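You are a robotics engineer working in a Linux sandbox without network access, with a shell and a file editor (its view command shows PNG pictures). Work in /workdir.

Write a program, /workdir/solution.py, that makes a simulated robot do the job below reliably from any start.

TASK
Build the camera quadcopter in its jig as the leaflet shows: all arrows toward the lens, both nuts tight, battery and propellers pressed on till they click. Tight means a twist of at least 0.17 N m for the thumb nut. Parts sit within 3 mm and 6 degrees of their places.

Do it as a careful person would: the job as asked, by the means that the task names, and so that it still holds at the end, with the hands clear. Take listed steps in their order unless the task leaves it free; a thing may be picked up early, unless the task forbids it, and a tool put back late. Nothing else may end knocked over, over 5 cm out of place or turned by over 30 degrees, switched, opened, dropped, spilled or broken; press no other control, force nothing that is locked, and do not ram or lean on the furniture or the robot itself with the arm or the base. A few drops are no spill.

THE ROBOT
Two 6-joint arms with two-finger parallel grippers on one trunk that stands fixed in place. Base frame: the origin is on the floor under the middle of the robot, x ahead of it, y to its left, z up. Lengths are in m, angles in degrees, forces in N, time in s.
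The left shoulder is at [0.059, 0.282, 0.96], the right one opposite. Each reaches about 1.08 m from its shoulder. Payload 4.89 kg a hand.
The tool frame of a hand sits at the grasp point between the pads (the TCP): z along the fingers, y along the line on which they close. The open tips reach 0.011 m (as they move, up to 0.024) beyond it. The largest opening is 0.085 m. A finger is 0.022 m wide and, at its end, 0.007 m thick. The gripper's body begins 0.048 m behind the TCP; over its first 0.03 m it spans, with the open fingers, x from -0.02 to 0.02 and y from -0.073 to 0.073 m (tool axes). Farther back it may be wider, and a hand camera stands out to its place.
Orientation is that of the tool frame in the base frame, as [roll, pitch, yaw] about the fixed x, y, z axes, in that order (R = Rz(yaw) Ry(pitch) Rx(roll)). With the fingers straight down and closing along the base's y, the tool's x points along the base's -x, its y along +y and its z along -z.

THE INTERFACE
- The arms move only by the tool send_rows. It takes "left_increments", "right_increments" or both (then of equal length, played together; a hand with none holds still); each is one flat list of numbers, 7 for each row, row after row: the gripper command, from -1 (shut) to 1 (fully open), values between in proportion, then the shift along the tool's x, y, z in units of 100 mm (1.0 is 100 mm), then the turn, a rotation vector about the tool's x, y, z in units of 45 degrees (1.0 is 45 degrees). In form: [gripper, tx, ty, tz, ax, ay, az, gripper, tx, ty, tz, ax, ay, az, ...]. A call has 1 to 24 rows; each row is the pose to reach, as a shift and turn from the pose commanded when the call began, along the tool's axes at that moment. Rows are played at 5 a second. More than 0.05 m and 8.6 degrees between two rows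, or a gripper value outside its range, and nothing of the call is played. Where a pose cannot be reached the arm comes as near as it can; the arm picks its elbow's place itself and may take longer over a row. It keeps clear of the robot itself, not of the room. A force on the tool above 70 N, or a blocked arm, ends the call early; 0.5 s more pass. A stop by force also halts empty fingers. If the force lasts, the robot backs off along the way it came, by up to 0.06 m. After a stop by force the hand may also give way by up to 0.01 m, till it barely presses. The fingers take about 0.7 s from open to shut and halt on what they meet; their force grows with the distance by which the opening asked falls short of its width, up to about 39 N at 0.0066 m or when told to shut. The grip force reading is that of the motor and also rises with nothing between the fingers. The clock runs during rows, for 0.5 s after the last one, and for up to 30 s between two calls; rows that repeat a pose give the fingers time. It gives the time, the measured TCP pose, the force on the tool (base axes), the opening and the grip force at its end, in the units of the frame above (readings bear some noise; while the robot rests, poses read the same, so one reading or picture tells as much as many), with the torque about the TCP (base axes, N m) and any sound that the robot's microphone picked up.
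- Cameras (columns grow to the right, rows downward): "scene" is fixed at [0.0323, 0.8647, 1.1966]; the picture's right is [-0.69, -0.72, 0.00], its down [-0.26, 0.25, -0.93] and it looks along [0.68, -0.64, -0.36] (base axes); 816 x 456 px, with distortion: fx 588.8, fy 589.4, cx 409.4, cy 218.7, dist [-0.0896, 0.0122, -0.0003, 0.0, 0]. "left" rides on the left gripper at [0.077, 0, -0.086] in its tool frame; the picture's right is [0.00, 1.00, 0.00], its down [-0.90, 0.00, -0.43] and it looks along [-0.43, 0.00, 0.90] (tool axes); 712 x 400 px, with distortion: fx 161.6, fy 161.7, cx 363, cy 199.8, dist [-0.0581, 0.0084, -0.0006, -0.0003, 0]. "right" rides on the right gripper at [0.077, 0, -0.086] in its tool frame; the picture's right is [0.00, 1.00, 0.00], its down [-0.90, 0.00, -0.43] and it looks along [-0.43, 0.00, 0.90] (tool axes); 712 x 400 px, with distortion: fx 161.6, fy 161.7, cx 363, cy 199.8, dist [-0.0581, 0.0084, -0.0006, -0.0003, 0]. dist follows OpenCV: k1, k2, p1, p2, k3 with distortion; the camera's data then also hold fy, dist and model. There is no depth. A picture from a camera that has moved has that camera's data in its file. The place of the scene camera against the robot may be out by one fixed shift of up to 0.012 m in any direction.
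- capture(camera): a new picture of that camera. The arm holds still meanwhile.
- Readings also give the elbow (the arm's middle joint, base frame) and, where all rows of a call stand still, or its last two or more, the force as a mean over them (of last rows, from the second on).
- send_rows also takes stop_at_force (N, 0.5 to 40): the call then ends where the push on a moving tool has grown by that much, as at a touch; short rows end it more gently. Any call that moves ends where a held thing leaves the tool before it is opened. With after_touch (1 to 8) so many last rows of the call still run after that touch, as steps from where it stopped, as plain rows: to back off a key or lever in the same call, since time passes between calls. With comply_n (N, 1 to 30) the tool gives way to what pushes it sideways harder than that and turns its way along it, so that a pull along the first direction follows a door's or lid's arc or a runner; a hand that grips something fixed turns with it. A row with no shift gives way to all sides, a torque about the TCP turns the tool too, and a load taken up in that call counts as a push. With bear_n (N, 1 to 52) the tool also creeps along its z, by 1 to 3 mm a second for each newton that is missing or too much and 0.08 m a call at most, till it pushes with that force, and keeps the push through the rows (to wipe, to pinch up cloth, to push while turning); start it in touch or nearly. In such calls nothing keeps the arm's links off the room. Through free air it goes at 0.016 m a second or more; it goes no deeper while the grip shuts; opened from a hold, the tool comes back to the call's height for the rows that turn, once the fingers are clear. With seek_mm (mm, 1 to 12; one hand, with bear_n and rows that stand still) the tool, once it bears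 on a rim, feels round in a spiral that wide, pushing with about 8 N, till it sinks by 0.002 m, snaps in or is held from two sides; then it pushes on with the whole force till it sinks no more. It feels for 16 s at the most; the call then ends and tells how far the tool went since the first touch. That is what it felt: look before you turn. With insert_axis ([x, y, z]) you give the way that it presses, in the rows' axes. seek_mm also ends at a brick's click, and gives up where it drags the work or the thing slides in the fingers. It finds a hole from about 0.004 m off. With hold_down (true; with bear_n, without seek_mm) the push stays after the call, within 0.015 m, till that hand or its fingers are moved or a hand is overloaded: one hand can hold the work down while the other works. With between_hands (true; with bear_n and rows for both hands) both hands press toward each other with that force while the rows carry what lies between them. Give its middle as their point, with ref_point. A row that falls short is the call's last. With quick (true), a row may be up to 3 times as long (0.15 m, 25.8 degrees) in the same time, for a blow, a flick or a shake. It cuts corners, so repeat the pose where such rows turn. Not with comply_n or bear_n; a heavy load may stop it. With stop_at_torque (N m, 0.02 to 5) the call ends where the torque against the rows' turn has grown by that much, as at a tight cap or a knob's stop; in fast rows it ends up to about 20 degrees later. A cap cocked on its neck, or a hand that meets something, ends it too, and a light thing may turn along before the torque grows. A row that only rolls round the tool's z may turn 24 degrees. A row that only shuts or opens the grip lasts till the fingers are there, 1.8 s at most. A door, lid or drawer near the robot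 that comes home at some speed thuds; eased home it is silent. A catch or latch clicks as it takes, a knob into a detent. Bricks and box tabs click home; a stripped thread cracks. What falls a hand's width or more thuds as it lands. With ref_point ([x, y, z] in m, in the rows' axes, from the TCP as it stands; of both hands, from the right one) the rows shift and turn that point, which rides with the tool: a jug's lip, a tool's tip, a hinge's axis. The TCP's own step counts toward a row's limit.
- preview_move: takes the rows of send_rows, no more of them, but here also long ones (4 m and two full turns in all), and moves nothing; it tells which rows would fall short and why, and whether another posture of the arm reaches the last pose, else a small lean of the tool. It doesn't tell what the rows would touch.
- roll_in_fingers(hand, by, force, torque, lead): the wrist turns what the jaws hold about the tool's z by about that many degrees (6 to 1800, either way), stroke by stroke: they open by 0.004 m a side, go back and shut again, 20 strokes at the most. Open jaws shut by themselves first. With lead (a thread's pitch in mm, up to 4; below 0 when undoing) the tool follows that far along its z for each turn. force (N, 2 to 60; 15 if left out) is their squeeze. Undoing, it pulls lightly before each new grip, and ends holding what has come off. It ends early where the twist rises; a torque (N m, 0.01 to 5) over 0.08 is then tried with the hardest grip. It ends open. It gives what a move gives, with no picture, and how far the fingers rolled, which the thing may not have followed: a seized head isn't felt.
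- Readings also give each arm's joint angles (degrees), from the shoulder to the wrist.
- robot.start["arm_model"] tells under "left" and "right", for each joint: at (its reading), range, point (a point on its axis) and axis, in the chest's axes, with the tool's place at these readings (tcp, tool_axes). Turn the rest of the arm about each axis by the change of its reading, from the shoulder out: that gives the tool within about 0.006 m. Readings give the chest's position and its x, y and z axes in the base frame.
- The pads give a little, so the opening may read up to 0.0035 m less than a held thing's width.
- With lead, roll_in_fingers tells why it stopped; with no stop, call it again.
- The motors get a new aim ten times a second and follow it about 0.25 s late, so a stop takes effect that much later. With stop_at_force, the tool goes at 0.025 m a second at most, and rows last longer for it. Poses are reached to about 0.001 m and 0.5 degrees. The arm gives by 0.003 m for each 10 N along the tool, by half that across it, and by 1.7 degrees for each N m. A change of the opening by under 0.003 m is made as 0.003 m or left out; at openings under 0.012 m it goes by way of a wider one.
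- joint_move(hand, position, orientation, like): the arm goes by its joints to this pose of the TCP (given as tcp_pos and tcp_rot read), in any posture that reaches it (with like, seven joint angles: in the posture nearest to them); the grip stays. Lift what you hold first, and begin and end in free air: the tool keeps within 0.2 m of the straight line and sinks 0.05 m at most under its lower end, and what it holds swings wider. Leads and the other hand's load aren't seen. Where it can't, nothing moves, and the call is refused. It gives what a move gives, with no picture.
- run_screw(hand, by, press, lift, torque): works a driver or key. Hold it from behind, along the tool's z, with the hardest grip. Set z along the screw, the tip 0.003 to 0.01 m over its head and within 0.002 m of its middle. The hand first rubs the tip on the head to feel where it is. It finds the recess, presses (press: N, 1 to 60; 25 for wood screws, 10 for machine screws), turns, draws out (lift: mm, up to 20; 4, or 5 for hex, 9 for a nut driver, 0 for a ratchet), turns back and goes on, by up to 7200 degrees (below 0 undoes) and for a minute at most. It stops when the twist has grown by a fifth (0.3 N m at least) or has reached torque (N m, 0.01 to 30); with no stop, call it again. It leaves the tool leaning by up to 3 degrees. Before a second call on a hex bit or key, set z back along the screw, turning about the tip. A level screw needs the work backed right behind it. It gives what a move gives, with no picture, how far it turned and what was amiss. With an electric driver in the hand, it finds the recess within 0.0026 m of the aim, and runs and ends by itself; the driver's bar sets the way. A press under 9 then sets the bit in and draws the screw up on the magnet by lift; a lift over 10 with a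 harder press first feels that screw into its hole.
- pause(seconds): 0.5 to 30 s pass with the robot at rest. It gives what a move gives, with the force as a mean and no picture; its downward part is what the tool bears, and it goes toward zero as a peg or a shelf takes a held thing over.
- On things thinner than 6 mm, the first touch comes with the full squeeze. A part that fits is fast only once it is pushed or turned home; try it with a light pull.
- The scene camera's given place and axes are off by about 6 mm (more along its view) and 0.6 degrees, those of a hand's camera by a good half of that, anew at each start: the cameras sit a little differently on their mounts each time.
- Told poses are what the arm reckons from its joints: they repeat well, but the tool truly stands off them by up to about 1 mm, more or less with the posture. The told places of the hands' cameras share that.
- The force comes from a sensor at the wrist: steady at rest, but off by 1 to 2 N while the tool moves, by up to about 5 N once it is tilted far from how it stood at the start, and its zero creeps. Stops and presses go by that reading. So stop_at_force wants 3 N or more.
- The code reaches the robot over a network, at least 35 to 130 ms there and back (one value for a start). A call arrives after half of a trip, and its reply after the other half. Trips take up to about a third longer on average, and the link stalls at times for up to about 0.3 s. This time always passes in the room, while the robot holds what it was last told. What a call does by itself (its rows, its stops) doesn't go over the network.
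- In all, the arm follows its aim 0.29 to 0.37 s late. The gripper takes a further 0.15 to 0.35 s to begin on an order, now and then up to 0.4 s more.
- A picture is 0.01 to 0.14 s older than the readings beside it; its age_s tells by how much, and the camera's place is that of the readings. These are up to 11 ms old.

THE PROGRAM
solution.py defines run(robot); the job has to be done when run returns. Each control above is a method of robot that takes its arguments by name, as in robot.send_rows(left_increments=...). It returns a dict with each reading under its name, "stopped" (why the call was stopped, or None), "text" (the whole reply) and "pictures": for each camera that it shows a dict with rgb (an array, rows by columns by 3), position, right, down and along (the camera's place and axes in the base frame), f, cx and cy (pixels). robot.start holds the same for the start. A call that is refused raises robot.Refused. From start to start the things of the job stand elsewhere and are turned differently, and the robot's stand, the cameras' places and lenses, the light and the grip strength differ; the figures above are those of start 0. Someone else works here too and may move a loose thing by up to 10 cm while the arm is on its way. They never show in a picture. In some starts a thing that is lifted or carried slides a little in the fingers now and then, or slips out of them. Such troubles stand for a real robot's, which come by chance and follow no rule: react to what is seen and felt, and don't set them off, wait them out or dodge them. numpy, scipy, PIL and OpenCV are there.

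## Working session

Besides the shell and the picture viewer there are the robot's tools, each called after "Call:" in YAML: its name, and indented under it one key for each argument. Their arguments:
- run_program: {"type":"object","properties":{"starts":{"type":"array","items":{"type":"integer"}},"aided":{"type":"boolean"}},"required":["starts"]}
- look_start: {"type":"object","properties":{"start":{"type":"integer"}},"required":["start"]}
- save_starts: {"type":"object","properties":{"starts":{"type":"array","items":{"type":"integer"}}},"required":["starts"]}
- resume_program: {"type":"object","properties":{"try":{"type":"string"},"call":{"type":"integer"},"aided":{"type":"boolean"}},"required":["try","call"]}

Start 0 reads:
time: 0.0
left_tcp_pos: [0.6047, 0.2804, 1.0476]
left_tcp_rot: [-180.0, 0.1, -180.0]
left_contact_force: [0.0, 0.0, 0.0]
left_moment: [0.0, 0.0, 0.0]
left_width: 0.0853
left_gripper_force: 0.0
left_joint angles: [0.6, 8.7, 0.0, 94.6, 103.4, 90.0, 0.6]
left_elbow: [0.124, 0.4121, 1.38]
right_tcp_pos: [0.5224, -0.2029, 1.0853]
right_tcp_rot: [-180.0, 0.0, -180.0]
right_contact_force: [0.0, 0.0, 0.0]
right_moment: [0.0, 0.0, 0.0]
right_width: 0.0853
right_gripper_force: 0.2
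right_joint angles: [10.0, 0.7, 0.0, 97.8, 98.5, 90.0, 9.9]
right_elbow: [0.0641, -0.412, 1.3851]
chest position: [0.0, -0.0, 0.9601]
chest axes: [[1.0, 0.0, 0.0], [0.0, 1.0, 0.0], [0.0, 0.0, 1.0]]
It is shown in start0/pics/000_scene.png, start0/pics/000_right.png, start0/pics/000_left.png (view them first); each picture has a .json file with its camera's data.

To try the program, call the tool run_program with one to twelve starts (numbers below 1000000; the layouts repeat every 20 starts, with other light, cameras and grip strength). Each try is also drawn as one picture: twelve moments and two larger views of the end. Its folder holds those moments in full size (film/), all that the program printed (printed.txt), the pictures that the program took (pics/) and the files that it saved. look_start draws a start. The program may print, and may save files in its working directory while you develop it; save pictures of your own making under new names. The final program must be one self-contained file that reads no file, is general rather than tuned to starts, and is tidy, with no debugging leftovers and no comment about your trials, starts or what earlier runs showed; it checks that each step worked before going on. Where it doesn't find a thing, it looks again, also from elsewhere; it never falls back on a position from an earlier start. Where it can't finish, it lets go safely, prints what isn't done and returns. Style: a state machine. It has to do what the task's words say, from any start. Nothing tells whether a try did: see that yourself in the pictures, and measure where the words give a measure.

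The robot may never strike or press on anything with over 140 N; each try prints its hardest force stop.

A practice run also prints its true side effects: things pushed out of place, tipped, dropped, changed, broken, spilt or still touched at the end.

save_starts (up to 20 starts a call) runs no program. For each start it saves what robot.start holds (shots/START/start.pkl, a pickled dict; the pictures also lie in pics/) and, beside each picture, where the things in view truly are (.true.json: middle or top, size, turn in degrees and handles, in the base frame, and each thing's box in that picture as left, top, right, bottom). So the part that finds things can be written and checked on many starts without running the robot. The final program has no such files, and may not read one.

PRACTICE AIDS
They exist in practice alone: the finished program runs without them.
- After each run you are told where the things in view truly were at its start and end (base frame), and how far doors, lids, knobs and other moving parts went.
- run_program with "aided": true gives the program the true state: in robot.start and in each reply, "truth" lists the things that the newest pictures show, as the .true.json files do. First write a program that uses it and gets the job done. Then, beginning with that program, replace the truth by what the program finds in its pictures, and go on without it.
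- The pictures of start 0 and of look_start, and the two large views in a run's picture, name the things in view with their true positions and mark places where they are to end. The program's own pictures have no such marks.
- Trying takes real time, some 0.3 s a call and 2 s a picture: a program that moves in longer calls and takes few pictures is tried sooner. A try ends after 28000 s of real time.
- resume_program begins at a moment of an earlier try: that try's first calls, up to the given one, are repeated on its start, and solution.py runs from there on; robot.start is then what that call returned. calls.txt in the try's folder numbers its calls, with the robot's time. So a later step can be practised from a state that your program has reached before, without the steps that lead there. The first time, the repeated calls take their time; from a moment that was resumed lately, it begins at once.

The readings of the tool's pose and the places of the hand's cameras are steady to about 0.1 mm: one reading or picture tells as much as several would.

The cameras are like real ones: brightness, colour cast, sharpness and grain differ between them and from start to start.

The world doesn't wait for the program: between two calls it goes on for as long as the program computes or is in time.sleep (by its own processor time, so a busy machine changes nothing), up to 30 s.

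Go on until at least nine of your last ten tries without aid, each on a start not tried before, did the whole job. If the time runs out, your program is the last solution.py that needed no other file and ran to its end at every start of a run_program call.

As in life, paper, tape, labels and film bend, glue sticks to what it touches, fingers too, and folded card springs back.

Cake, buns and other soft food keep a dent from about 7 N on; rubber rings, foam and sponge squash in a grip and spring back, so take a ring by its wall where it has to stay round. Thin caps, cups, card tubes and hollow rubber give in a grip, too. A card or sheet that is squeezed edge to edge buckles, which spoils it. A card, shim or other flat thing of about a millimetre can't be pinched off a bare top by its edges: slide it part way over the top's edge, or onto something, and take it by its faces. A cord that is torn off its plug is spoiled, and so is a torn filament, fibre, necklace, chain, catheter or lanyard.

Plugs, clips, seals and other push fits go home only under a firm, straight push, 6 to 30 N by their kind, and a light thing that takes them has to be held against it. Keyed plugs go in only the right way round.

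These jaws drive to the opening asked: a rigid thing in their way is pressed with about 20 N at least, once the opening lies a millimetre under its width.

```bash
cd /workdir; ls -laR . | head -50; for f in start0/pics/*.json; do echo $f; cat $f; echo; done; nproc; free -g; python3 -c "import cv2, scipy, numpy; print(cv2.__version__, scipy.__version__, numpy.__version__)"
```

```text
.:
total 16
drwxr-xr-x  4 agent agent 4096 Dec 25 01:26 .
drwxr-xr-x 22 root  root  4096 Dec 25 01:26 ..
drwxr-xr-x  2 agent agent 4096 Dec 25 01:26 pics
drwxr-xr-x  3 agent agent 4096 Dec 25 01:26 start0

./pics:
total 8
drwxr-xr-x 2 agent agent 4096 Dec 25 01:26 .
drwxr-xr-x 4 agent agent 4096 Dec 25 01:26 ..

./start0:
total 12
drwxr-xr-x 3 agent agent 4096 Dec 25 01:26 .
drwxr-xr-x 4 agent agent 4096 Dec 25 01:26 ..
drwxr-xr-x 2 agent agent 4096 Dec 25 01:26 pics

./start0/pics:
total 1280
drwxr-xr-x 2 agent agent   4096 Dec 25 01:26 .
drwxr-xr-x 3 agent agent   4096 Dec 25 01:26 ..
-rw-r--r-- 1 agent agent    273 Jan  1  1970 000_left.json
-rw-r--r-- 1 agent agent 386922 Jan  1  1970 000_left.png
-rw-r--r-- 1 agent agent    275 Jan  1  1970 000_right.json
-rw-r--r-- 1 agent agent 384105 Jan  1  1970 000_right.png
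-rw-r--r-- 1 agent agent    275 Jan  1  1970 000_scene.json
-rw-r--r-- 1 agent agent 513421 Jan  1  1970 000_scene.png
start0/pics/000_left.json
{"position": [0.5283, 0.2799, 1.1336], "right": [0.0004, 1.0, 0.0008], "down": [0.9023, -0.0007, 0.431], "along": [0.431, 0.0005, -0.9023], "f": 161.6, "cx": 363.0, "cy": 199.8, "fy": 161.7, "dist": [-0.0581, 0.0084, -0.0006, -0.0003, 0], "model": "radial", "age_s": 0.034}
start0/pics/000_right.json
{"position": [0.4464, -0.203, 1.1715], "right": [0.0009, 1.0, 0.0014], "down": [0.9026, -0.0014, 0.4306], "along": [0.4306, 0.0008, -0.9026], "f": 161.6, "cx": 363.0, "cy": 199.8, "fy": 161.7, "dist": [-0.0581, 0.0084, -0.0006, -0.0003, 0], "model": "radial", "age_s": 0.019}
start0/pics/000_scene.json
{"position": [0.0323, 0.8647, 1.1966], "right": [-0.6902, -0.7236, 0.0], "down": [-0.2587, 0.2468, -0.9339], "along": [0.6758, -0.6446, -0.3575], "f": 588.8, "cx": 409.4, "cy": 218.7, "fy": 589.4, "dist": [-0.0896, 0.0122, -0.0003, 0.0, 0], "model": "radial", "age_s": 0.101}
2
               total        used        free      shared  buff/cache   available
Mem:               3           0           3           0           0           3
Swap:              0           0           0
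4.12.0 1.16.1 2.3.5
```

View /workdir/start0/pics/000_scene.png

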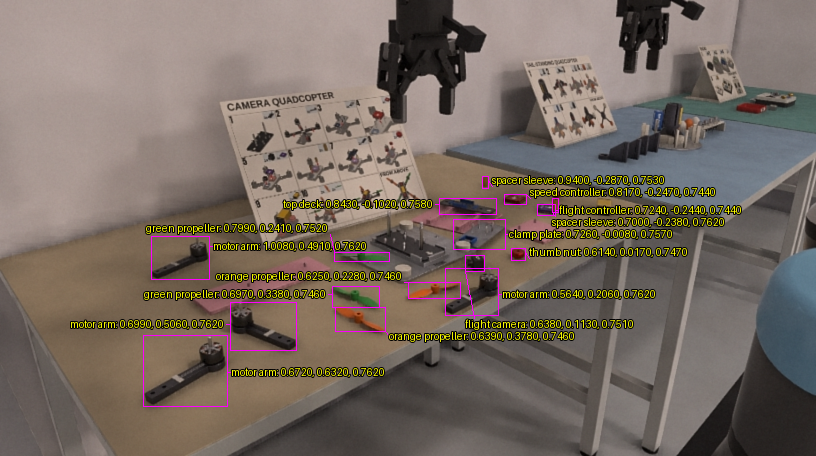

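View /workdir/start0/pics/000_right.png

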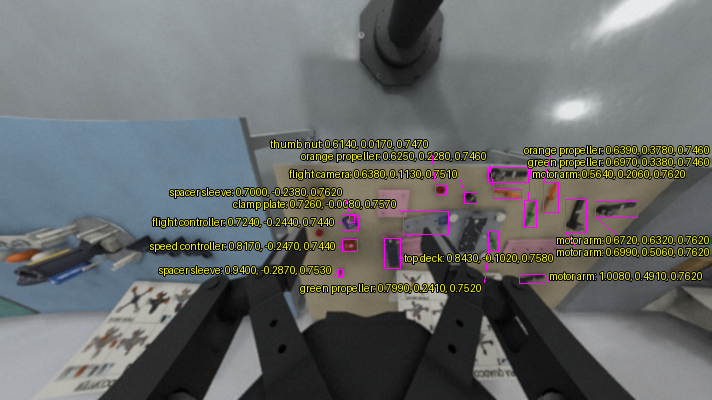

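View /workdir/start0/pics/000_left.png

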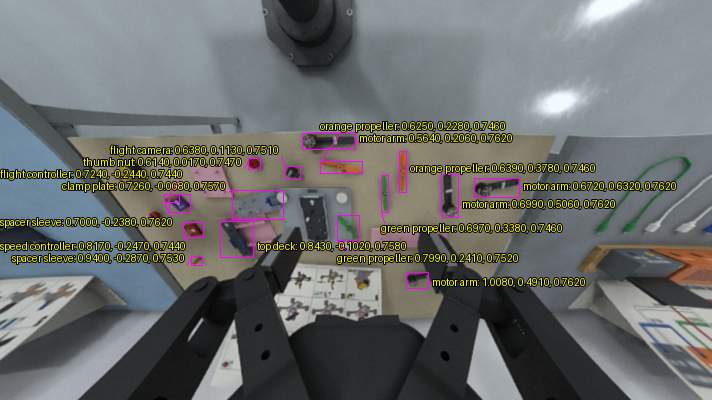

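Call:
save_starts:
  starts: [0,1,2,3,4,5,6,7,8,9,10,11,12,13,14,15,16,17,18,19]

```text
shots/0: start.pkl, pics/000_scene.true.json, pics/000_right.true.json, pics/000_left.true.json
shots/1: start.pkl, pics/000_scene.true.json, pics/000_right.true.json, pics/000_left.true.json
shots/2: start.pkl, pics/000_scene.true.json, pics/000_right.true.json, pics/000_left.true.json
shots/3: start.pkl, pics/000_scene.true.json, pics/000_right.true.json, pics/000_left.true.json
shots/4: start.pkl, pics/000_scene.true.json, pics/000_right.true.json, pics/000_left.true.json
shots/5: start.pkl, pics/000_scene.true.json, pics/000_right.true.json, pics/000_left.true.json
shots/6: start.pkl, pics/000_scene.true.json, pics/000_right.true.json, pics/000_left.true.json
shots/7: start.pkl, pics/000_scene.true.json, pics/000_right.true.json, pics/000_left.true.json
shots/8: start.pkl, pics/000_scene.true.json, pics/000_right.true.json, pics/000_left.true.json
shots/9: start.pkl, pics/000_scene.true.json, pics/000_right.true.json, pics/000_left.true.json
shots/10: start.pkl, pics/000_scene.true.json, pics/000_right.true.json, pics/000_left.true.json
shots/11: start.pkl, pics/000_scene.true.json, pics/000_right.true.json, pics/000_left.true.json
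shots/12: start.pkl, pics/000_scene.true.json, pics/000_right.true.json, pics/000_left.true.json
shots/13: start.pkl, pics/000_scene.true.json, pics/000_right.true.json, pics/000_left.true.json
shots/14: start.pkl, pics/000_scene.true.json, pics/000_right.true.json, pics/000_left.true.json
shots/15: start.pkl, pics/000_scene.true.json, pics/000_right.true.json, pics/000_left.true.json
shots/16: start.pkl, pics/000_scene.true.json, pics/000_right.true.json, pics/000_left.true.json
shots/17: start.pkl, pics/000_scene.true.json, pics/000_right.true.json, pics/000_left.true.json
shots/18: start.pkl, pics/000_scene.true.json, pics/000_right.true.json, pics/000_left.true.json
shots/19: start.pkl, pics/000_scene.true.json, pics/000_right.true.json, pics/000_left.true.json
```

```bash
cd /workdir; ls -R shots/0; cat shots/0/pics/000_scene.true.json; echo; cat shots/0/pics/000_left.true.json; python3 -c "
import pickle
d=pickle.load(open('shots/0/start.pkl','rb'))
for k,v in d.items():
    if k!='pictures': print(k, v)
print({k:(v if k!='rgb' else v.shape) for k,v in d['pictures']['left'].items()})
"
```

```text
shots/0:
pics
start.pkl

shots/0/pics:
000_left.json
000_left.png
000_left.true.json
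000_right.json
000_right.png
000_right.true.json
000_scene.json
000_scene.png
000_scene.true.json
{"time_s": 0.0, "things": [{"name": "motor arm", "centre": [0.564, 0.206, 0.762], "size": [0.113, 0.032, 0.044], "yaw": -89.0, "tilt": 0, "foot_top_z": [0.74, 0.784], "box": [445, 268, 498, 315]}, {"name": "motor arm", "centre": [0.672, 0.632, 0.762], "size": [0.113, 0.032, 0.044], "yaw": -78.0, "tilt": 0, "foot_top_z": [0.74, 0.784], "box": [143, 335, 227, 406]}, {"name": "motor arm", "centre": [0.699, 0.506, 0.762], "size": [0.113, 0.032, 0.044], "yaw": 14.0, "tilt": 0, "foot_top_z": [0.74, 0.784], "box": [230, 302, 296, 350]}, {"name": "motor arm", "centre": [1.008, 0.491, 0.762], "size": [0.113, 0.032, 0.044], "yaw": -77.0, "tilt": 0, "foot_top_z": [0.74, 0.784], "box": [151, 236, 209, 279]}, {"name": "clamp plate", "centre": [0.726, -0.008, 0.757], "size": [0.056, 0.136, 0.024], "yaw": -165.0, "tilt": 1, "foot_top_z": [0.744, 0.771], "box": [453, 219, 505, 249]}, {"name": "speed controller", "centre": [0.817, -0.247, 0.744], "size": [0.041, 0.041, 0.009], "yaw": -168.0, "tilt": 0, "foot_top_z": [0.74, 0.749], "box": [504, 194, 526, 204]}, {"name": "flight controller", "centre": [0.724, -0.244, 0.744], "size": [0.041, 0.041, 0.009], "yaw": -64.0, "tilt": 0, "foot_top_z": [0.74, 0.749], "box": [537, 204, 555, 215]}, {"name": "flight camera", "centre": [0.638, 0.113, 0.751], "size": [0.02, 0.03, 0.022], "yaw": 145.0, "tilt": 0, "foot_top_z": [0.74, 0.762], "box": [465, 255, 484, 271]}, {"name": "spacer sleeve", "centre": [0.7, -0.238, 0.762], "size": [0.013, 0.012, 0.026], "yaw": -23.0, "tilt": 0, "foot_top_z": [0.749, 0.775], "box": [552, 198, 558, 212]}, {"name": "spacer sleeve", "centre": [0.94, -0.287, 0.753], "size": [0.013, 0.012, 0.026], "yaw": -16.0, "tilt": 0, "foot_top_z":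 [0.74, 0.766], "box": [482, 176, 488, 188]}, {"name": "top deck", "centre": [0.843, -0.102, 0.758], "size": [0.037, 0.13, 0.011], "yaw": -78.0, "tilt": 0, "foot_top_z": [0.753, 0.764], "box": [439, 198, 496, 214]}, {"name": "green propeller", "centre": [0.697, 0.338, 0.746], "size": [0.101, 0.015, 0.013], "yaw": 8.0, "tilt": 0, "foot_top_z": [0.74, 0.753], "box": [332, 286, 379, 307]}, {"name": "orange propeller", "centre": [0.625, 0.228, 0.746], "size": [0.101, 0.015, 0.013], "yaw": -104.0, "tilt": 0, "foot_top_z": [0.74, 0.753], "box": [408, 282, 460, 298]}, {"name": "green propeller", "centre": [0.799, 0.241, 0.752], "size": [0.101, 0.015, 0.013], "yaw": -143.0, "tilt": 0, "foot_top_z": [0.746, 0.759], "box": [334, 252, 389, 261]}, {"name": "orange propeller", "centre": [0.639, 0.378, 0.746], "size": [0.101, 0.015, 0.013], "yaw": 2.0, "tilt": 0, "foot_top_z": [0.74, 0.753], "box": [335, 307, 385, 331]}, {"name": "thumb nut", "centre": [0.614, 0.017, 0.747], "size": [0.025, 0.024, 0.014], "yaw": -61.0, "tilt": 0, "foot_top_z": [0.74, 0.754], "box": [511, 248, 525, 260]}]}
{"time_s": 0.0, "things": [{"name": "motor arm", "centre": [0.564, 0.206, 0.762], "size": [0.113, 0.032, 0.044], "yaw": -89.0, "tilt": 0, "foot_top_z": [0.74, 0.784], "box": [302, 133, 355, 149]}, {"name": "motor arm", "centre": [0.672, 0.632, 0.762], "size": [0.113, 0.032, 0.044], "yaw": -78.0, "tilt": 0, "foot_top_z": [0.74, 0.784], "box": [474, 178, 519, 197]}, {"name": "motor arm", "centre": [0.699, 0.506, 0.762], "size": [0.113, 0.032, 0.044], "yaw": 14.0, "tilt": 0, "foot_top_z": [0.74, 0.784], "box": [441, 174, 458, 217]}, {"name": "motor arm", "centre": [1.008, 0.491, 0.762], "size": [0.113, 0.032, 0.044], "yaw": -77.0, "tilt": 0, "foot_top_z": [0.74, 0.784], "box": [406, 272, 428, 288]}, {"name":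 "clamp plate", "centre": [0.726, -0.008, 0.757], "size": [0.056, 0.136, 0.024], "yaw": -165.0, "tilt": 1, "foot_top_z": [0.744, 0.771], "box": [232, 190, 283, 219]}, {"name": "speed controller", "centre": [0.817, -0.247, 0.744], "size": [0.041, 0.041, 0.009], "yaw": -168.0, "tilt": 0, "foot_top_z": [0.74, 0.749], "box": [183, 222, 203, 237]}, {"name": "flight controller", "centre": [0.724, -0.244, 0.744], "size": [0.041, 0.041, 0.009], "yaw": -64.0, "tilt": 0, "foot_top_z": [0.74, 0.749], "box": [169, 194, 190, 212]}, {"name": "flight camera", "centre": [0.638, 0.113, 0.751], "size": [0.02, 0.03, 0.022], "yaw": 145.0, "tilt": 0, "foot_top_z": [0.74, 0.762], "box": [285, 166, 300, 179]}, {"name": "spacer sleeve", "centre": [0.7, -0.238, 0.762], "size": [0.013, 0.012, 0.026], "yaw": -23.0, "tilt": 0, "foot_top_z": [0.749, 0.775], "box": [164, 194, 179, 202]}, {"name": "spacer sleeve", "centre": [0.94, -0.287, 0.753], "size": [0.013, 0.012, 0.026], "yaw": -16.0, "tilt": 0, "foot_top_z": [0.74, 0.766], "box": [191, 256, 202, 265]}, {"name": "top deck", "centre": [0.843, -0.102, 0.758], "size": [0.037, 0.13, 0.011], "yaw": -78.0, "tilt": 0, "foot_top_z": [0.753, 0.764], "box": [220, 221, 253, 257]}, {"name": "green propeller", "centre": [0.697, 0.338, 0.746], "size": [0.101, 0.015, 0.013], "yaw": 8.0, "tilt": 0, "foot_top_z": [0.74, 0.753], "box": [381, 175, 388, 212]}, {"name": "orange propeller", "centre": [0.625, 0.228, 0.746], "size": [0.101, 0.015, 0.013], "yaw": -104.0, "tilt": 0, "foot_top_z": [0.74, 0.753], "box": [320, 161, 362, 173]}, {"name": "green propeller", "centre": [0.799, 0.241, 0.752], "size": [0.101, 0.015, 0.013], "yaw": -143.0, "tilt": 0, "foot_top_z": [0.746, 0.759], "box": [337, 215, 359, 240]}, {"name": "orange propeller", "centre": [0.639, 0.378, 0.746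], "size": [0.101, 0.015, 0.013], "yaw": 2.0, "tilt": 0, "foot_top_z": [0.74, 0.753], "box": [399, 151, 406, 192]}, {"name": "thumb nut", "centre": [0.614, 0.017, 0.747], "size": [0.025, 0.024, 0.014], "yaw": -61.0, "tilt": 0, "foot_top_z": [0.74, 0.754], "box": [248, 158, 260, 169]}]}stopped None
text time: 0.0
left_tcp_pos: [0.6047, 0.2804, 1.0476]
left_tcp_rot: [-180.0, 0.1, -180.0]
left_contact_force: [0.0, 0.0, 0.0]
left_moment: [0.0, 0.0, 0.0]
left_width: 0.0853
left_gripper_force: 0.0
left_joint angles: [0.6, 8.7, 0.0, 94.6, 103.4, 90.0, 0.6]
left_elbow: [0.124, 0.4121, 1.38]
right_tcp_pos: [0.5224, -0.2029, 1.0853]
right_tcp_rot: [-180.0, 0.0, -180.0]
right_contact_force: [0.0, 0.0, 0.0]
right_moment: [0.0, 0.0, 0.0]
right_width: 0.0853
right_gripper_force: 0.2
right_joint angles: [10.0, 0.7, 0.0, 97.8, 98.5, 90.0, 9.9]
right_elbow: [0.0641, -0.412, 1.3851]
chest position: [0.0, -0.0, 0.9601]
chest axes: [[1.0, 0.0, 0.0], [0.0, 1.0, 0.0], [0.0, 0.0, 1.0]]
time 0.0
left_tcp_pos [0.6047, 0.2804, 1.0476]
left_tcp_rot [-180.0, 0.1, -180.0]
left_contact_force [0.0, 0.0, 0.0]
left_moment [0.0, 0.0, 0.0]
left_width 0.0853
left_gripper_force 0.0
left_joint angles [0.6, 8.7, 0.0, 94.6, 103.4, 90.0, 0.6]
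left_elbow [0.124, 0.4121, 1.38]
right_tcp_pos [0.5224, -0.2029, 1.0853]
right_tcp_rot [-180.0, 0.0, -180.0]
right_contact_force [0.0, 0.0, 0.0]
right_moment [0.0, 0.0, 0.0]
right_width 0.0853
right_gripper_force 0.2
right_joint angles [10.0, 0.7, 0.0, 97.8, 98.5, 90.0, 9.9]
right_elbow [0.0641, -0.412, 1.3851]
chest position [0.0, -0.0, 0.9601]
chest axes [[1.0, 0.0, 0.0], [0.0, 1.0, 0.0], [0.0, 0.0, 1.0]]
arm_model {'left': {'at': [0.58, 8.72, 0.0, 94.65, 103.43, 90.0, 0.59], 'range': [[-170.0, 170.0], [-95.0, 112.0], [0.0, 0.0], [2.0, 164.0], [-66.0, 273.0], [-170.0, 170.0], [-175.0, 175.0]], 'point': [[0.06, 0.42, 0.0], [0.0586, 0.282, 0.0], [0.0586, 0.282, 0.0], [0.1244, 0.4124, 0.4201], [0.5057, 0.4085, 0.3294], [0.5045, 0.2815, 0.3294], [0.6046, 0.2805, 0.2295]], 'axis': [[0.0, 0.0, -1.0], [0.01, 0.9999, 0.0], [0.0, 0.0, 0.0], [0.01, 0.9999, 0.0], [-0.01, -0.9999, 0.0], [0.9999, -0.01, 0.0011], [-0.0011, 0.0, 1.0]], 'slides': [False, False, False, False, False, False, False], 'tcp': [0.6047, 0.2805, 0.0875], 'tool_axes': [[-1.0, -0.0003, -0.0011], [-0.0003, 1.0, 0.0], [0.0011, 0.0, -1.0]]}, 'right': {'at': [9.95, 0.69, 0.0, 97.76, 98.5, 89.97, 9.94], 'range': [[-170.0, 170.0], [-95.0, 112.0], [0.0, 0.0], [2.0, 164.0], [-66.0, 273.0], [-170.0, 170.0], [-175.0, 175.0]], 'point': [[0.06, -0.42, 0.0], [0.0362, -0.2841, 0.0], [0.0362, -0.2841, 0.0], [0.0639, -0.4122, 0.425], [0.4458, -0.3452, 0.3673], [0.4238, -0.2201, 0.3673], [0.5224, -0.2028, 0.2674]], 'axis': [[0.0, 0.0, 1.0], [-0.1728, 0.985, 0.0], [0.0, 0.0, 0.0], [-0.1728, 0.985, 0.0], [0.1728, -0.985, 0.0], [-0.985, -0.1728, -0.0007], [0.0006, 0.0007, -1.0]], 'slides': [False, False, False, False, False, False, False], 'tcp': [0.5225, -0.2027, 0.1254], 'tool_axes': [[-1.0, -0.0001, -0.0006], [-0.0001, 1.0, 0.0007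], [0.0006, 0.0007, -1.0]]}}
{'position': array([0.5283, 0.2799, 1.1336]), 'right': array([4.e-04, 1.e+00, 8.e-04]), 'down': array([ 9.023e-01, -7.000e-04,  4.310e-01]), 'along': array([ 4.310e-01,  5.000e-04, -9.023e-01]), 'f': 161.6, 'cx': 363.0, 'cy': 199.8, 'fy': 161.7, 'dist': array([-0.0581,  0.0084, -0.0006, -0.0003,  0.    ]), 'model': 'radial', 'age_s': 0.034, 'rgb': (400, 712, 3)}
```

```bash
cd /workdir; python3 -c "
from PIL import Image
im=Image.open('shots/0/pics/000_scene.png'); print(im.size)
im.crop((200,70,620,350)).resize((1680,1120),Image.LANCZOS).save('/tmp/a.png')
"
```

```text
(816, 456)
```

View /tmp/a.png

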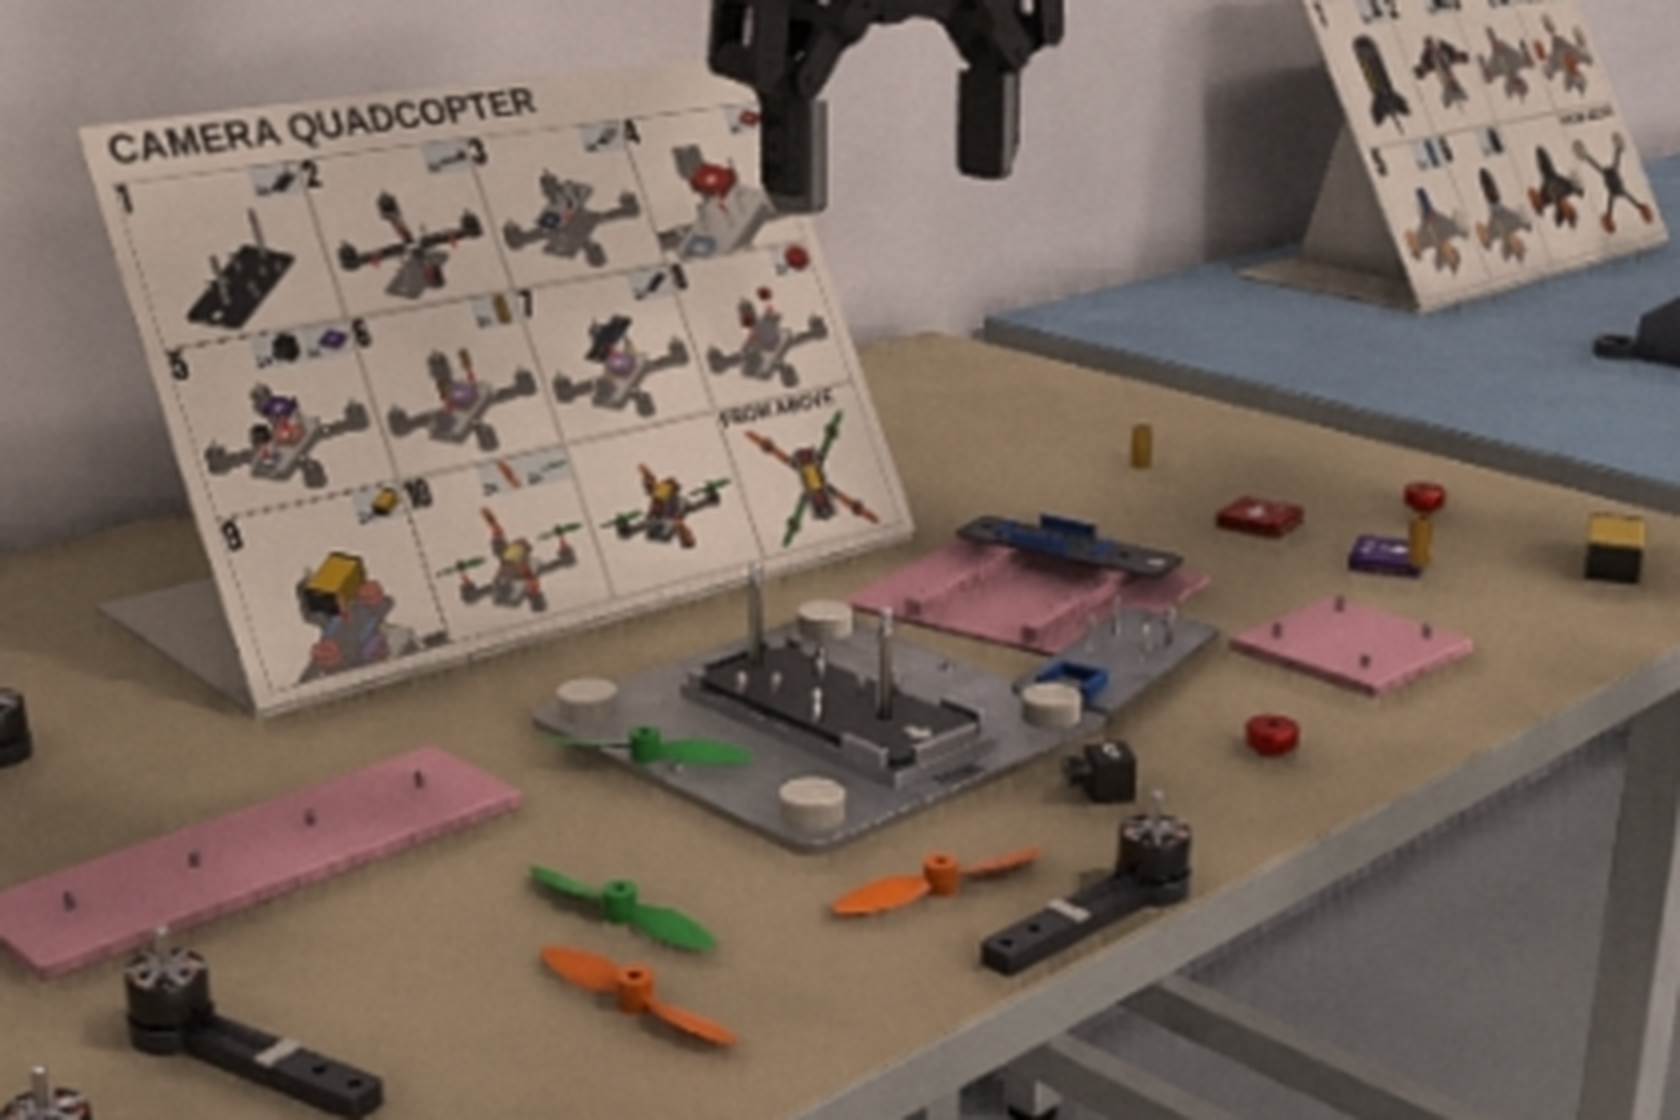

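```bash
cd /workdir; python3 -c "
import json,glob
for s in range(20):
    T={}
    for c in ['scene','left','right']:
        for t in json.load(open(f'shots/{s}/pics/000_{c}.true.json'))['things']:
            T[(t['name'],tuple(t['centre']))]=t
    print('---',s,len(T))
    for k,t in sorted(T.items()):
        print('  %-18s'%t['name'],t['centre'],t['size'],t['yaw'],t['tilt'],t['foot_top_z'],{k:v for k,v in t.items() if k not in ('name','centre','size','yaw','tilt','foot_top_z','box')} or '')
" > /tmp/all.txt; head -130 /tmp/all.txt
python3 -c "
from PIL import Image
for g in range(4):
    W=Image.new('RGB',(816*2,456*3))
    for i in range(5):
        W.paste(Image.open(f'shots/{g*5+i}/pics/000_scene.png'),((i%2)*816,(i//2)*456))
    W.save(f'/tmp/g{g}.png')
"
```

```text
--- 0 16
  clamp plate        [0.726, -0.008, 0.757] [0.056, 0.136, 0.024] -165.0 1 [0.744, 0.771] 
  flight camera      [0.638, 0.113, 0.751] [0.02, 0.03, 0.022] 145.0 0 [0.74, 0.762] 
  flight controller  [0.724, -0.244, 0.744] [0.041, 0.041, 0.009] -64.0 0 [0.74, 0.749] 
  green propeller    [0.697, 0.338, 0.746] [0.101, 0.015, 0.013] 8.0 0 [0.74, 0.753] 
  green propeller    [0.799, 0.241, 0.752] [0.101, 0.015, 0.013] -143.0 0 [0.746, 0.759] 
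  motor arm          [0.564, 0.206, 0.762] [0.113, 0.032, 0.044] -89.0 0 [0.74, 0.784] 
  motor arm          [0.672, 0.632, 0.762] [0.113, 0.032, 0.044] -78.0 0 [0.74, 0.784] 
  motor arm          [0.699, 0.506, 0.762] [0.113, 0.032, 0.044] 14.0 0 [0.74, 0.784] 
  motor arm          [1.008, 0.491, 0.762] [0.113, 0.032, 0.044] -77.0 0 [0.74, 0.784] 
  orange propeller   [0.625, 0.228, 0.746] [0.101, 0.015, 0.013] -104.0 0 [0.74, 0.753] 
  orange propeller   [0.639, 0.378, 0.746] [0.101, 0.015, 0.013] 2.0 0 [0.74, 0.753] 
  spacer sleeve      [0.7, -0.238, 0.762] [0.013, 0.012, 0.026] -23.0 0 [0.749, 0.775] 
  spacer sleeve      [0.94, -0.287, 0.753] [0.013, 0.012, 0.026] -16.0 0 [0.74, 0.766] 
  speed controller   [0.817, -0.247, 0.744] [0.041, 0.041, 0.009] -168.0 0 [0.74, 0.749] 
  thumb nut          [0.614, 0.017, 0.747] [0.025, 0.024, 0.014] -61.0 0 [0.74, 0.754] 
  top deck           [0.843, -0.102, 0.758] [0.037, 0.13, 0.011] -78.0 0 [0.753, 0.764] 
--- 1 16
  clamp plate        [0.857, -0.008, 0.756] [0.056, 0.136, 0.024] -167.0 5 [0.74, 0.772] 
  flight camera      [0.618, -0.393, 0.751] [0.02, 0.03, 0.022] 33.0 0 [0.74, 0.762] 
  flight controller  [0.69, -0.354, 0.744] [0.041, 0.041, 0.009] 11.0 0 [0.74, 0.749] 
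  green propeller    [0.734, 0.332, 0.746] [0.101, 0.015, 0.013] -103.0 0 [0.74, 0.753] 
  green propeller    [0.91, 0.377, 0.746] [0.101, 0.015, 0.013] -177.0 0 [0.74, 0.753] 
  motor arm          [0.562, 0.028, 0.762] [0.113, 0.032, 0.044] -100.0 0 [0.74, 0.784] 
  motor arm          [0.577, 0.472, 0.762] [0.113, 0.032, 0.044] -130.0 0 [0.74, 0.784] 
  motor arm          [0.637, 0.346, 0.762] [0.113, 0.032, 0.044] 47.0 0 [0.74, 0.784] 
  motor arm          [0.67, 0.208, 0.762] [0.113, 0.032, 0.044] -54.0 0 [0.74, 0.784] 
  orange propeller   [0.859, 0.169, 0.746] [0.101, 0.015, 0.013] -166.0 0 [0.74, 0.753] 
  orange propeller   [0.874, 0.443, 0.746] [0.101, 0.015, 0.013] 142.0 0 [0.74, 0.753] 
  spacer sleeve      [0.872, -0.329, 0.753] [0.013, 0.012, 0.026] 40.0 0 [0.74, 0.766] 
  spacer sleeve      [0.969, -0.195, 0.753] [0.013, 0.012, 0.026] -80.0 0 [0.74, 0.766] 
  speed controller   [0.739, -0.457, 0.744] [0.041, 0.041, 0.009] -56.0 0 [0.74, 0.749] 
  thumb nut          [0.553, -0.123, 0.747] [0.025, 0.024, 0.014] 106.0 0 [0.74, 0.754] 
  top deck           [0.776, -0.212, 0.758] [0.037, 0.13, 0.011] -90.0 0 [0.753, 0.764] 
--- 2 16
  clamp plate        [0.647, -0.445, 0.752] [0.056, 0.136, 0.024] 135.0 0 [0.74, 0.764] 
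  flight camera      [0.51, -0.082, 0.751] [0.02, 0.03, 0.022] 7.0 0 [0.74, 0.762] 
  flight controller  [0.864, -0.381, 0.744] [0.041, 0.041, 0.009] 71.0 0 [0.74, 0.749] 
  green propeller    [0.62, 0.054, 0.752] [0.101, 0.015, 0.013] 40.0 17 [0.734, 0.769] 
  green propeller    [0.769, -0.005, 0.746] [0.101, 0.015, 0.013] -111.0 0 [0.74, 0.753] 
  motor arm          [0.471, 0.366, 0.762] [0.113, 0.032, 0.044] -68.0 0 [0.74, 0.784] 
  motor arm          [0.5, 0.241, 0.762] [0.113, 0.032, 0.044] -1.0 0 [0.74, 0.784] 
  motor arm          [0.569, 0.168, 0.762] [0.113, 0.032, 0.044] 26.0 0 [0.74, 0.784] 
  motor arm          [0.608, 0.393, 0.762] [0.113, 0.032, 0.044] -177.0 0 [0.74, 0.784] 
  orange propeller   [0.692, -0.168, 0.746] [0.101, 0.015, 0.013] 6.0 0 [0.74, 0.753] 
  orange propeller   [0.761, 0.254, 0.754] [0.101, 0.015, 0.013] 37.0 0 [0.748, 0.761] 
  spacer sleeve      [0.495, -0.226, 0.753] [0.013, 0.012, 0.026] 71.0 0 [0.74, 0.766] 
  spacer sleeve      [0.781, -0.406, 0.753] [0.013, 0.012, 0.026] -137.0 0 [0.74, 0.766] 
  speed controller   [0.796, -0.32, 0.744] [0.041, 0.041, 0.009] 67.0 0 [0.74, 0.749] 
  thumb nut          [0.44, 0.016, 0.747] [0.025, 0.024, 0.014] -97.0 0 [0.74, 0.754] 
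  top deck           [0.668, -0.324, 0.758] [0.037, 0.13, 0.011] -87.0 0 [0.753, 0.764] 
--- 3 16
  clamp plate        [0.462, 0.09, 0.757] [0.056, 0.136, 0.024] 7.0 4 [0.74, 0.774] 
  flight camera      [0.588, -0.202, 0.751] [0.02, 0.03, 0.022] 148.0 0 [0.74, 0.762] 
  flight controller  [0.466, 0.008, 0.744] [0.041, 0.041, 0.009] -143.0 0 [0.74, 0.749] 
  green propeller    [0.685, 0.227, 0.746] [0.101, 0.015, 0.013] 13.0 0 [0.74, 0.753] 
  green propeller    [0.743, 0.485, 0.746] [0.101, 0.015, 0.013] 119.0 0 [0.74, 0.753] 
  motor arm          [0.477, 0.213, 0.762] [0.113, 0.032, 0.044] -159.0 0 [0.74, 0.784] 
  motor arm          [0.506, 0.526, 0.762] [0.113, 0.032, 0.044] 64.0 0 [0.74, 0.784] 
  motor arm          [0.523, 0.376, 0.762] [0.113, 0.032, 0.044] -6.0 0 [0.74, 0.784] 
  motor arm          [0.552, 0.305, 0.762] [0.113, 0.032, 0.044] 18.0 0 [0.74, 0.784] 
  orange propeller   [0.59, 0.481, 0.746] [0.101, 0.015, 0.013] -73.0 0 [0.74, 0.753] 
  orange propeller   [0.785, 0.249, 0.746] [0.101, 0.015, 0.013] -87.0 0 [0.74, 0.753] 
  spacer sleeve      [0.416, -0.079, 0.753] [0.013, 0.012, 0.026] -32.0 0 [0.74, 0.766] 
  spacer sleeve      [0.804, 0.068, 0.753] [0.013, 0.012, 0.026] 165.0 0 [0.74, 0.766] 
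  speed controller   [0.726, -0.267, 0.744] [0.041, 0.041, 0.009] 163.0 0 [0.74, 0.749] 
  thumb nut          [0.64, -0.303, 0.747] [0.025, 0.024, 0.014] 149.0 0 [0.74, 0.754] 
  top deck           [0.688, -0.133, 0.758] [0.037, 0.13, 0.011] -85.0 0 [0.753, 0.764] 
--- 4 16
  clamp plate        [0.757, -0.026, 0.763] [0.056, 0.136, 0.024] -49.0 12 [0.74, 0.785] 
  flight camera      [0.916, 0.076, 0.751] [0.02, 0.03, 0.022] -4.0 0 [0.74, 0.762] 
  flight controller  [0.864, -0.239, 0.744] [0.041, 0.041, 0.009] 95.0 0 [0.74, 0.749] 
  green propeller    [0.851, 0.508, 0.746] [0.101, 0.015, 0.013] 18.0 0 [0.74, 0.753] 
  green propeller    [0.912, 0.385, 0.746] [0.101, 0.015, 0.013] 73.0 0 [0.74, 0.753] 
  motor arm          [0.623, 0.403, 0.762] [0.113, 0.032, 0.044] 1.0 0 [0.74, 0.784] 
  motor arm          [0.63, 0.109, 0.762] [0.113, 0.032, 0.044] 89.0 0 [0.74, 0.784] 
  motor arm          [0.643, 0.513, 0.762] [0.113, 0.032, 0.044] 133.0 0 [0.74, 0.784] 
  motor arm          [0.698, 0.296, 0.762] [0.113, 0.032, 0.044] -117.0 0 [0.74, 0.784] 
  orange propeller   [0.652, 0.198, 0.747] [0.101, 0.015, 0.013] 10.0 2 [0.739, 0.755] 
  orange propeller   [0.865, 0.222, 0.746] [0.101, 0.015, 0.013] 12.0 0 [0.74, 0.753] 
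  spacer sleeve      [0.607, -0.281, 0.753] [0.013, 0.012, 0.026] -85.0 0 [0.74, 0.766] 
  spacer sleeve      [0.71, -0.251, 0.753] [0.013, 0.012, 0.026] -7.0 0 [0.74, 0.766] 
  speed controller   [0.939, -0.288, 0.744] [0.041, 0.041, 0.009] -100.0 0 [0.74, 0.749] 
  thumb nut          [0.671, -0.268, 0.747] [0.025, 0.024, 0.014] -113.0 0 [0.74, 0.754] 
  top deck           [0.822, -0.145, 0.758] [0.037, 0.13, 0.011] -86.0 0 [0.753, 0.764] 
--- 5 16
  clamp plate        [0.861, -0.064, 0.765] [0.056, 0.136, 0.024] -43.0 0 [0.753, 0.777] 
  flight camera      [0.708, -0.065, 0.751] [0.02, 0.03, 0.022] -51.0 0 [0.74, 0.762] 
  flight controller  [0.788, -0.251, 0.744] [0.041, 0.041, 0.009] -140.0 0 [0.74, 0.749] 
  green propeller    [0.793, 0.324, 0.754] [0.101, 0.015, 0.013] -161.0 13 [0.736, 0.772] 
  green propeller    [0.943, 0.443, 0.746] [0.101, 0.015, 0.013] 8.0 0 [0.74, 0.753] 
  motor arm          [0.62, 0.401, 0.762] [0.113, 0.032, 0.044] -169.0 0 [0.74, 0.784] 
  motor arm          [0.639, 0.569, 0.762] [0.113, 0.032, 0.044] -41.0 0 [0.74, 0.784] 
  motor arm          [0.66, 0.301, 0.762] [0.113, 0.032, 0.044] 5.0 0 [0.74, 0.784] 
  motor arm          [0.708, 0.224, 0.762] [0.113, 0.032, 0.044] -3.0 0 [0.74, 0.784] 
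  orange propeller   [0.713, 0.41, 0.746] [0.101, 0.015, 0.013] 88.0 0 [0.74, 0.753] 
  orange propeller   [0.769, 0.542, 0.746] [0.101, 0.015, 0.013] 35.0 0 [0.74, 0.753] 
  spacer sleeve      [0.704, -0.021, 0.753] [0.013, 0.012, 0.026] 162.0 0 [0.74, 0.766] 
  spacer sleeve      [0.769, -0.31, 0.753] [0.013, 0.012, 0.026] -49.0 0 [0.74, 0.766] 
  speed controller   [0.642, 0.014, 0.744] [0.041, 0.041, 0.009] 31.0 0 [0.74, 0.749] 
  thumb nut          [0.668, -0.4, 0.747] [0.025, 0.024, 0.014] 49.0 0 [0.74, 0.754] 
  top deck           [0.827, -0.171, 0.758] [0.037, 0.13, 0.011] -92.0 0 [0.753, 0.764] 
--- 6 16
  clamp plate        [0.759, -0.344, 0.752] [0.056, 0.136, 0.024] -90.0 0 [0.74, 0.764] 
  flight camera      [0.607, -0.032, 0.751] [0.02, 0.03, 0.022] 41.0 0 [0.74, 0.762] 
  flight controller  [0.54, -0.147, 0.744] [0.041, 0.041, 0.009] -64.0 0 [0.74, 0.749] 
  green propeller    [0.684, 0.407, 0.746] [0.101, 0.015, 0.013] -97.0 0 [0.74, 0.753] 
  green propeller    [0.905, 0.287, 0.746] [0.101, 0.015, 0.013] -144.0 0 [0.74, 0.753] 
  motor arm          [0.648, 0.114, 0.762] [0.113, 0.032, 0.044] -169.0 0 [0.74, 0.784] 
  motor arm          [0.67, 0.248, 0.762] [0.113, 0.032, 0.044] -13.0 0 [0.74, 0.784] 
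  motor arm          [0.799, 0.451, 0.762] [0.113, 0.032, 0.044] 163.0 0 [0.74, 0.784] 
  motor arm          [0.857, 0.037, 0.762] [0.113, 0.032, 0.044] 82.0 0 [0.74, 0.784] 
  orange propeller   [0.57, 0.44, 0.746] [0.101, 0.015, 0.013] -13.0 0 [0.74, 0.753] 
  orange propeller   [0.716, 0.186, 0.748] [0.101, 0.015, 0.013] 167.0 7 [0.736, 0.759] 
  spacer sleeve      [0.504, -0.36, 0.753] [0.013, 0.012, 0.026] -78.0 0 [0.74, 0.766] 
  spacer sleeve      [0.763, -0.177, 0.757] [0.013, 0.012, 0.026] -117.0 0 [0.744, 0.77] 
  speed controller   [0.653, -0.471, 0.744] [0.041, 0.041, 0.009] 136.0 0 [0.74, 0.749] 
  thumb nut          [0.67, -0.495, 0.751] [0.025, 0.024, 0.014] 13.0 44 [0.734, 0.768] 
  top deck           [0.76, -0.259, 0.758] [0.037, 0.13, 0.011] -84.0 0 [0.753, 0.764] 
--- 7 16
  clamp plate        [0.853, -0.405, 0.758] [0.056, 0.136, 0.024] -125.0 5 [0.74, 0.776] 
  flight camera      [0.695, -0.141, 0.751] [0.02, 0.03, 0.022] 8.0 0 [0.74, 0.762] 
  flight controller  [0.984, -0.36, 0.744] [0.041, 0.041, 0.009] -72.0 0 [0.74, 0.749] 
  green propeller    [0.843, 0.165, 0.747] [0.101, 0.015, 0.013] -92.0 96 [0.739, 0.756] 
  green propeller    [1.002, 0.378, 0.746] [0.101, 0.015, 0.013] 48.0 0 [0.74, 0.753] 
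  motor arm          [0.7, 0.457, 0.762] [0.113, 0.032, 0.044] -170.0 0 [0.74, 0.784] 
  motor arm          [0.708, 0.069, 0.762] [0.113, 0.032, 0.044] -81.0 0 [0.74, 0.784] 
  motor arm          [0.739, 0.236, 0.762] [0.113, 0.032, 0.044] 4.0 0 [0.74, 0.784] 
  motor arm          [0.744, 0.345, 0.762] [0.113, 0.032, 0.044] -12.0 0 [0.74, 0.784] 
  orange propeller   [0.774, 0.162, 0.746] [0.101, 0.015, 0.013] 4.0 0 [0.74, 0.753] 
```

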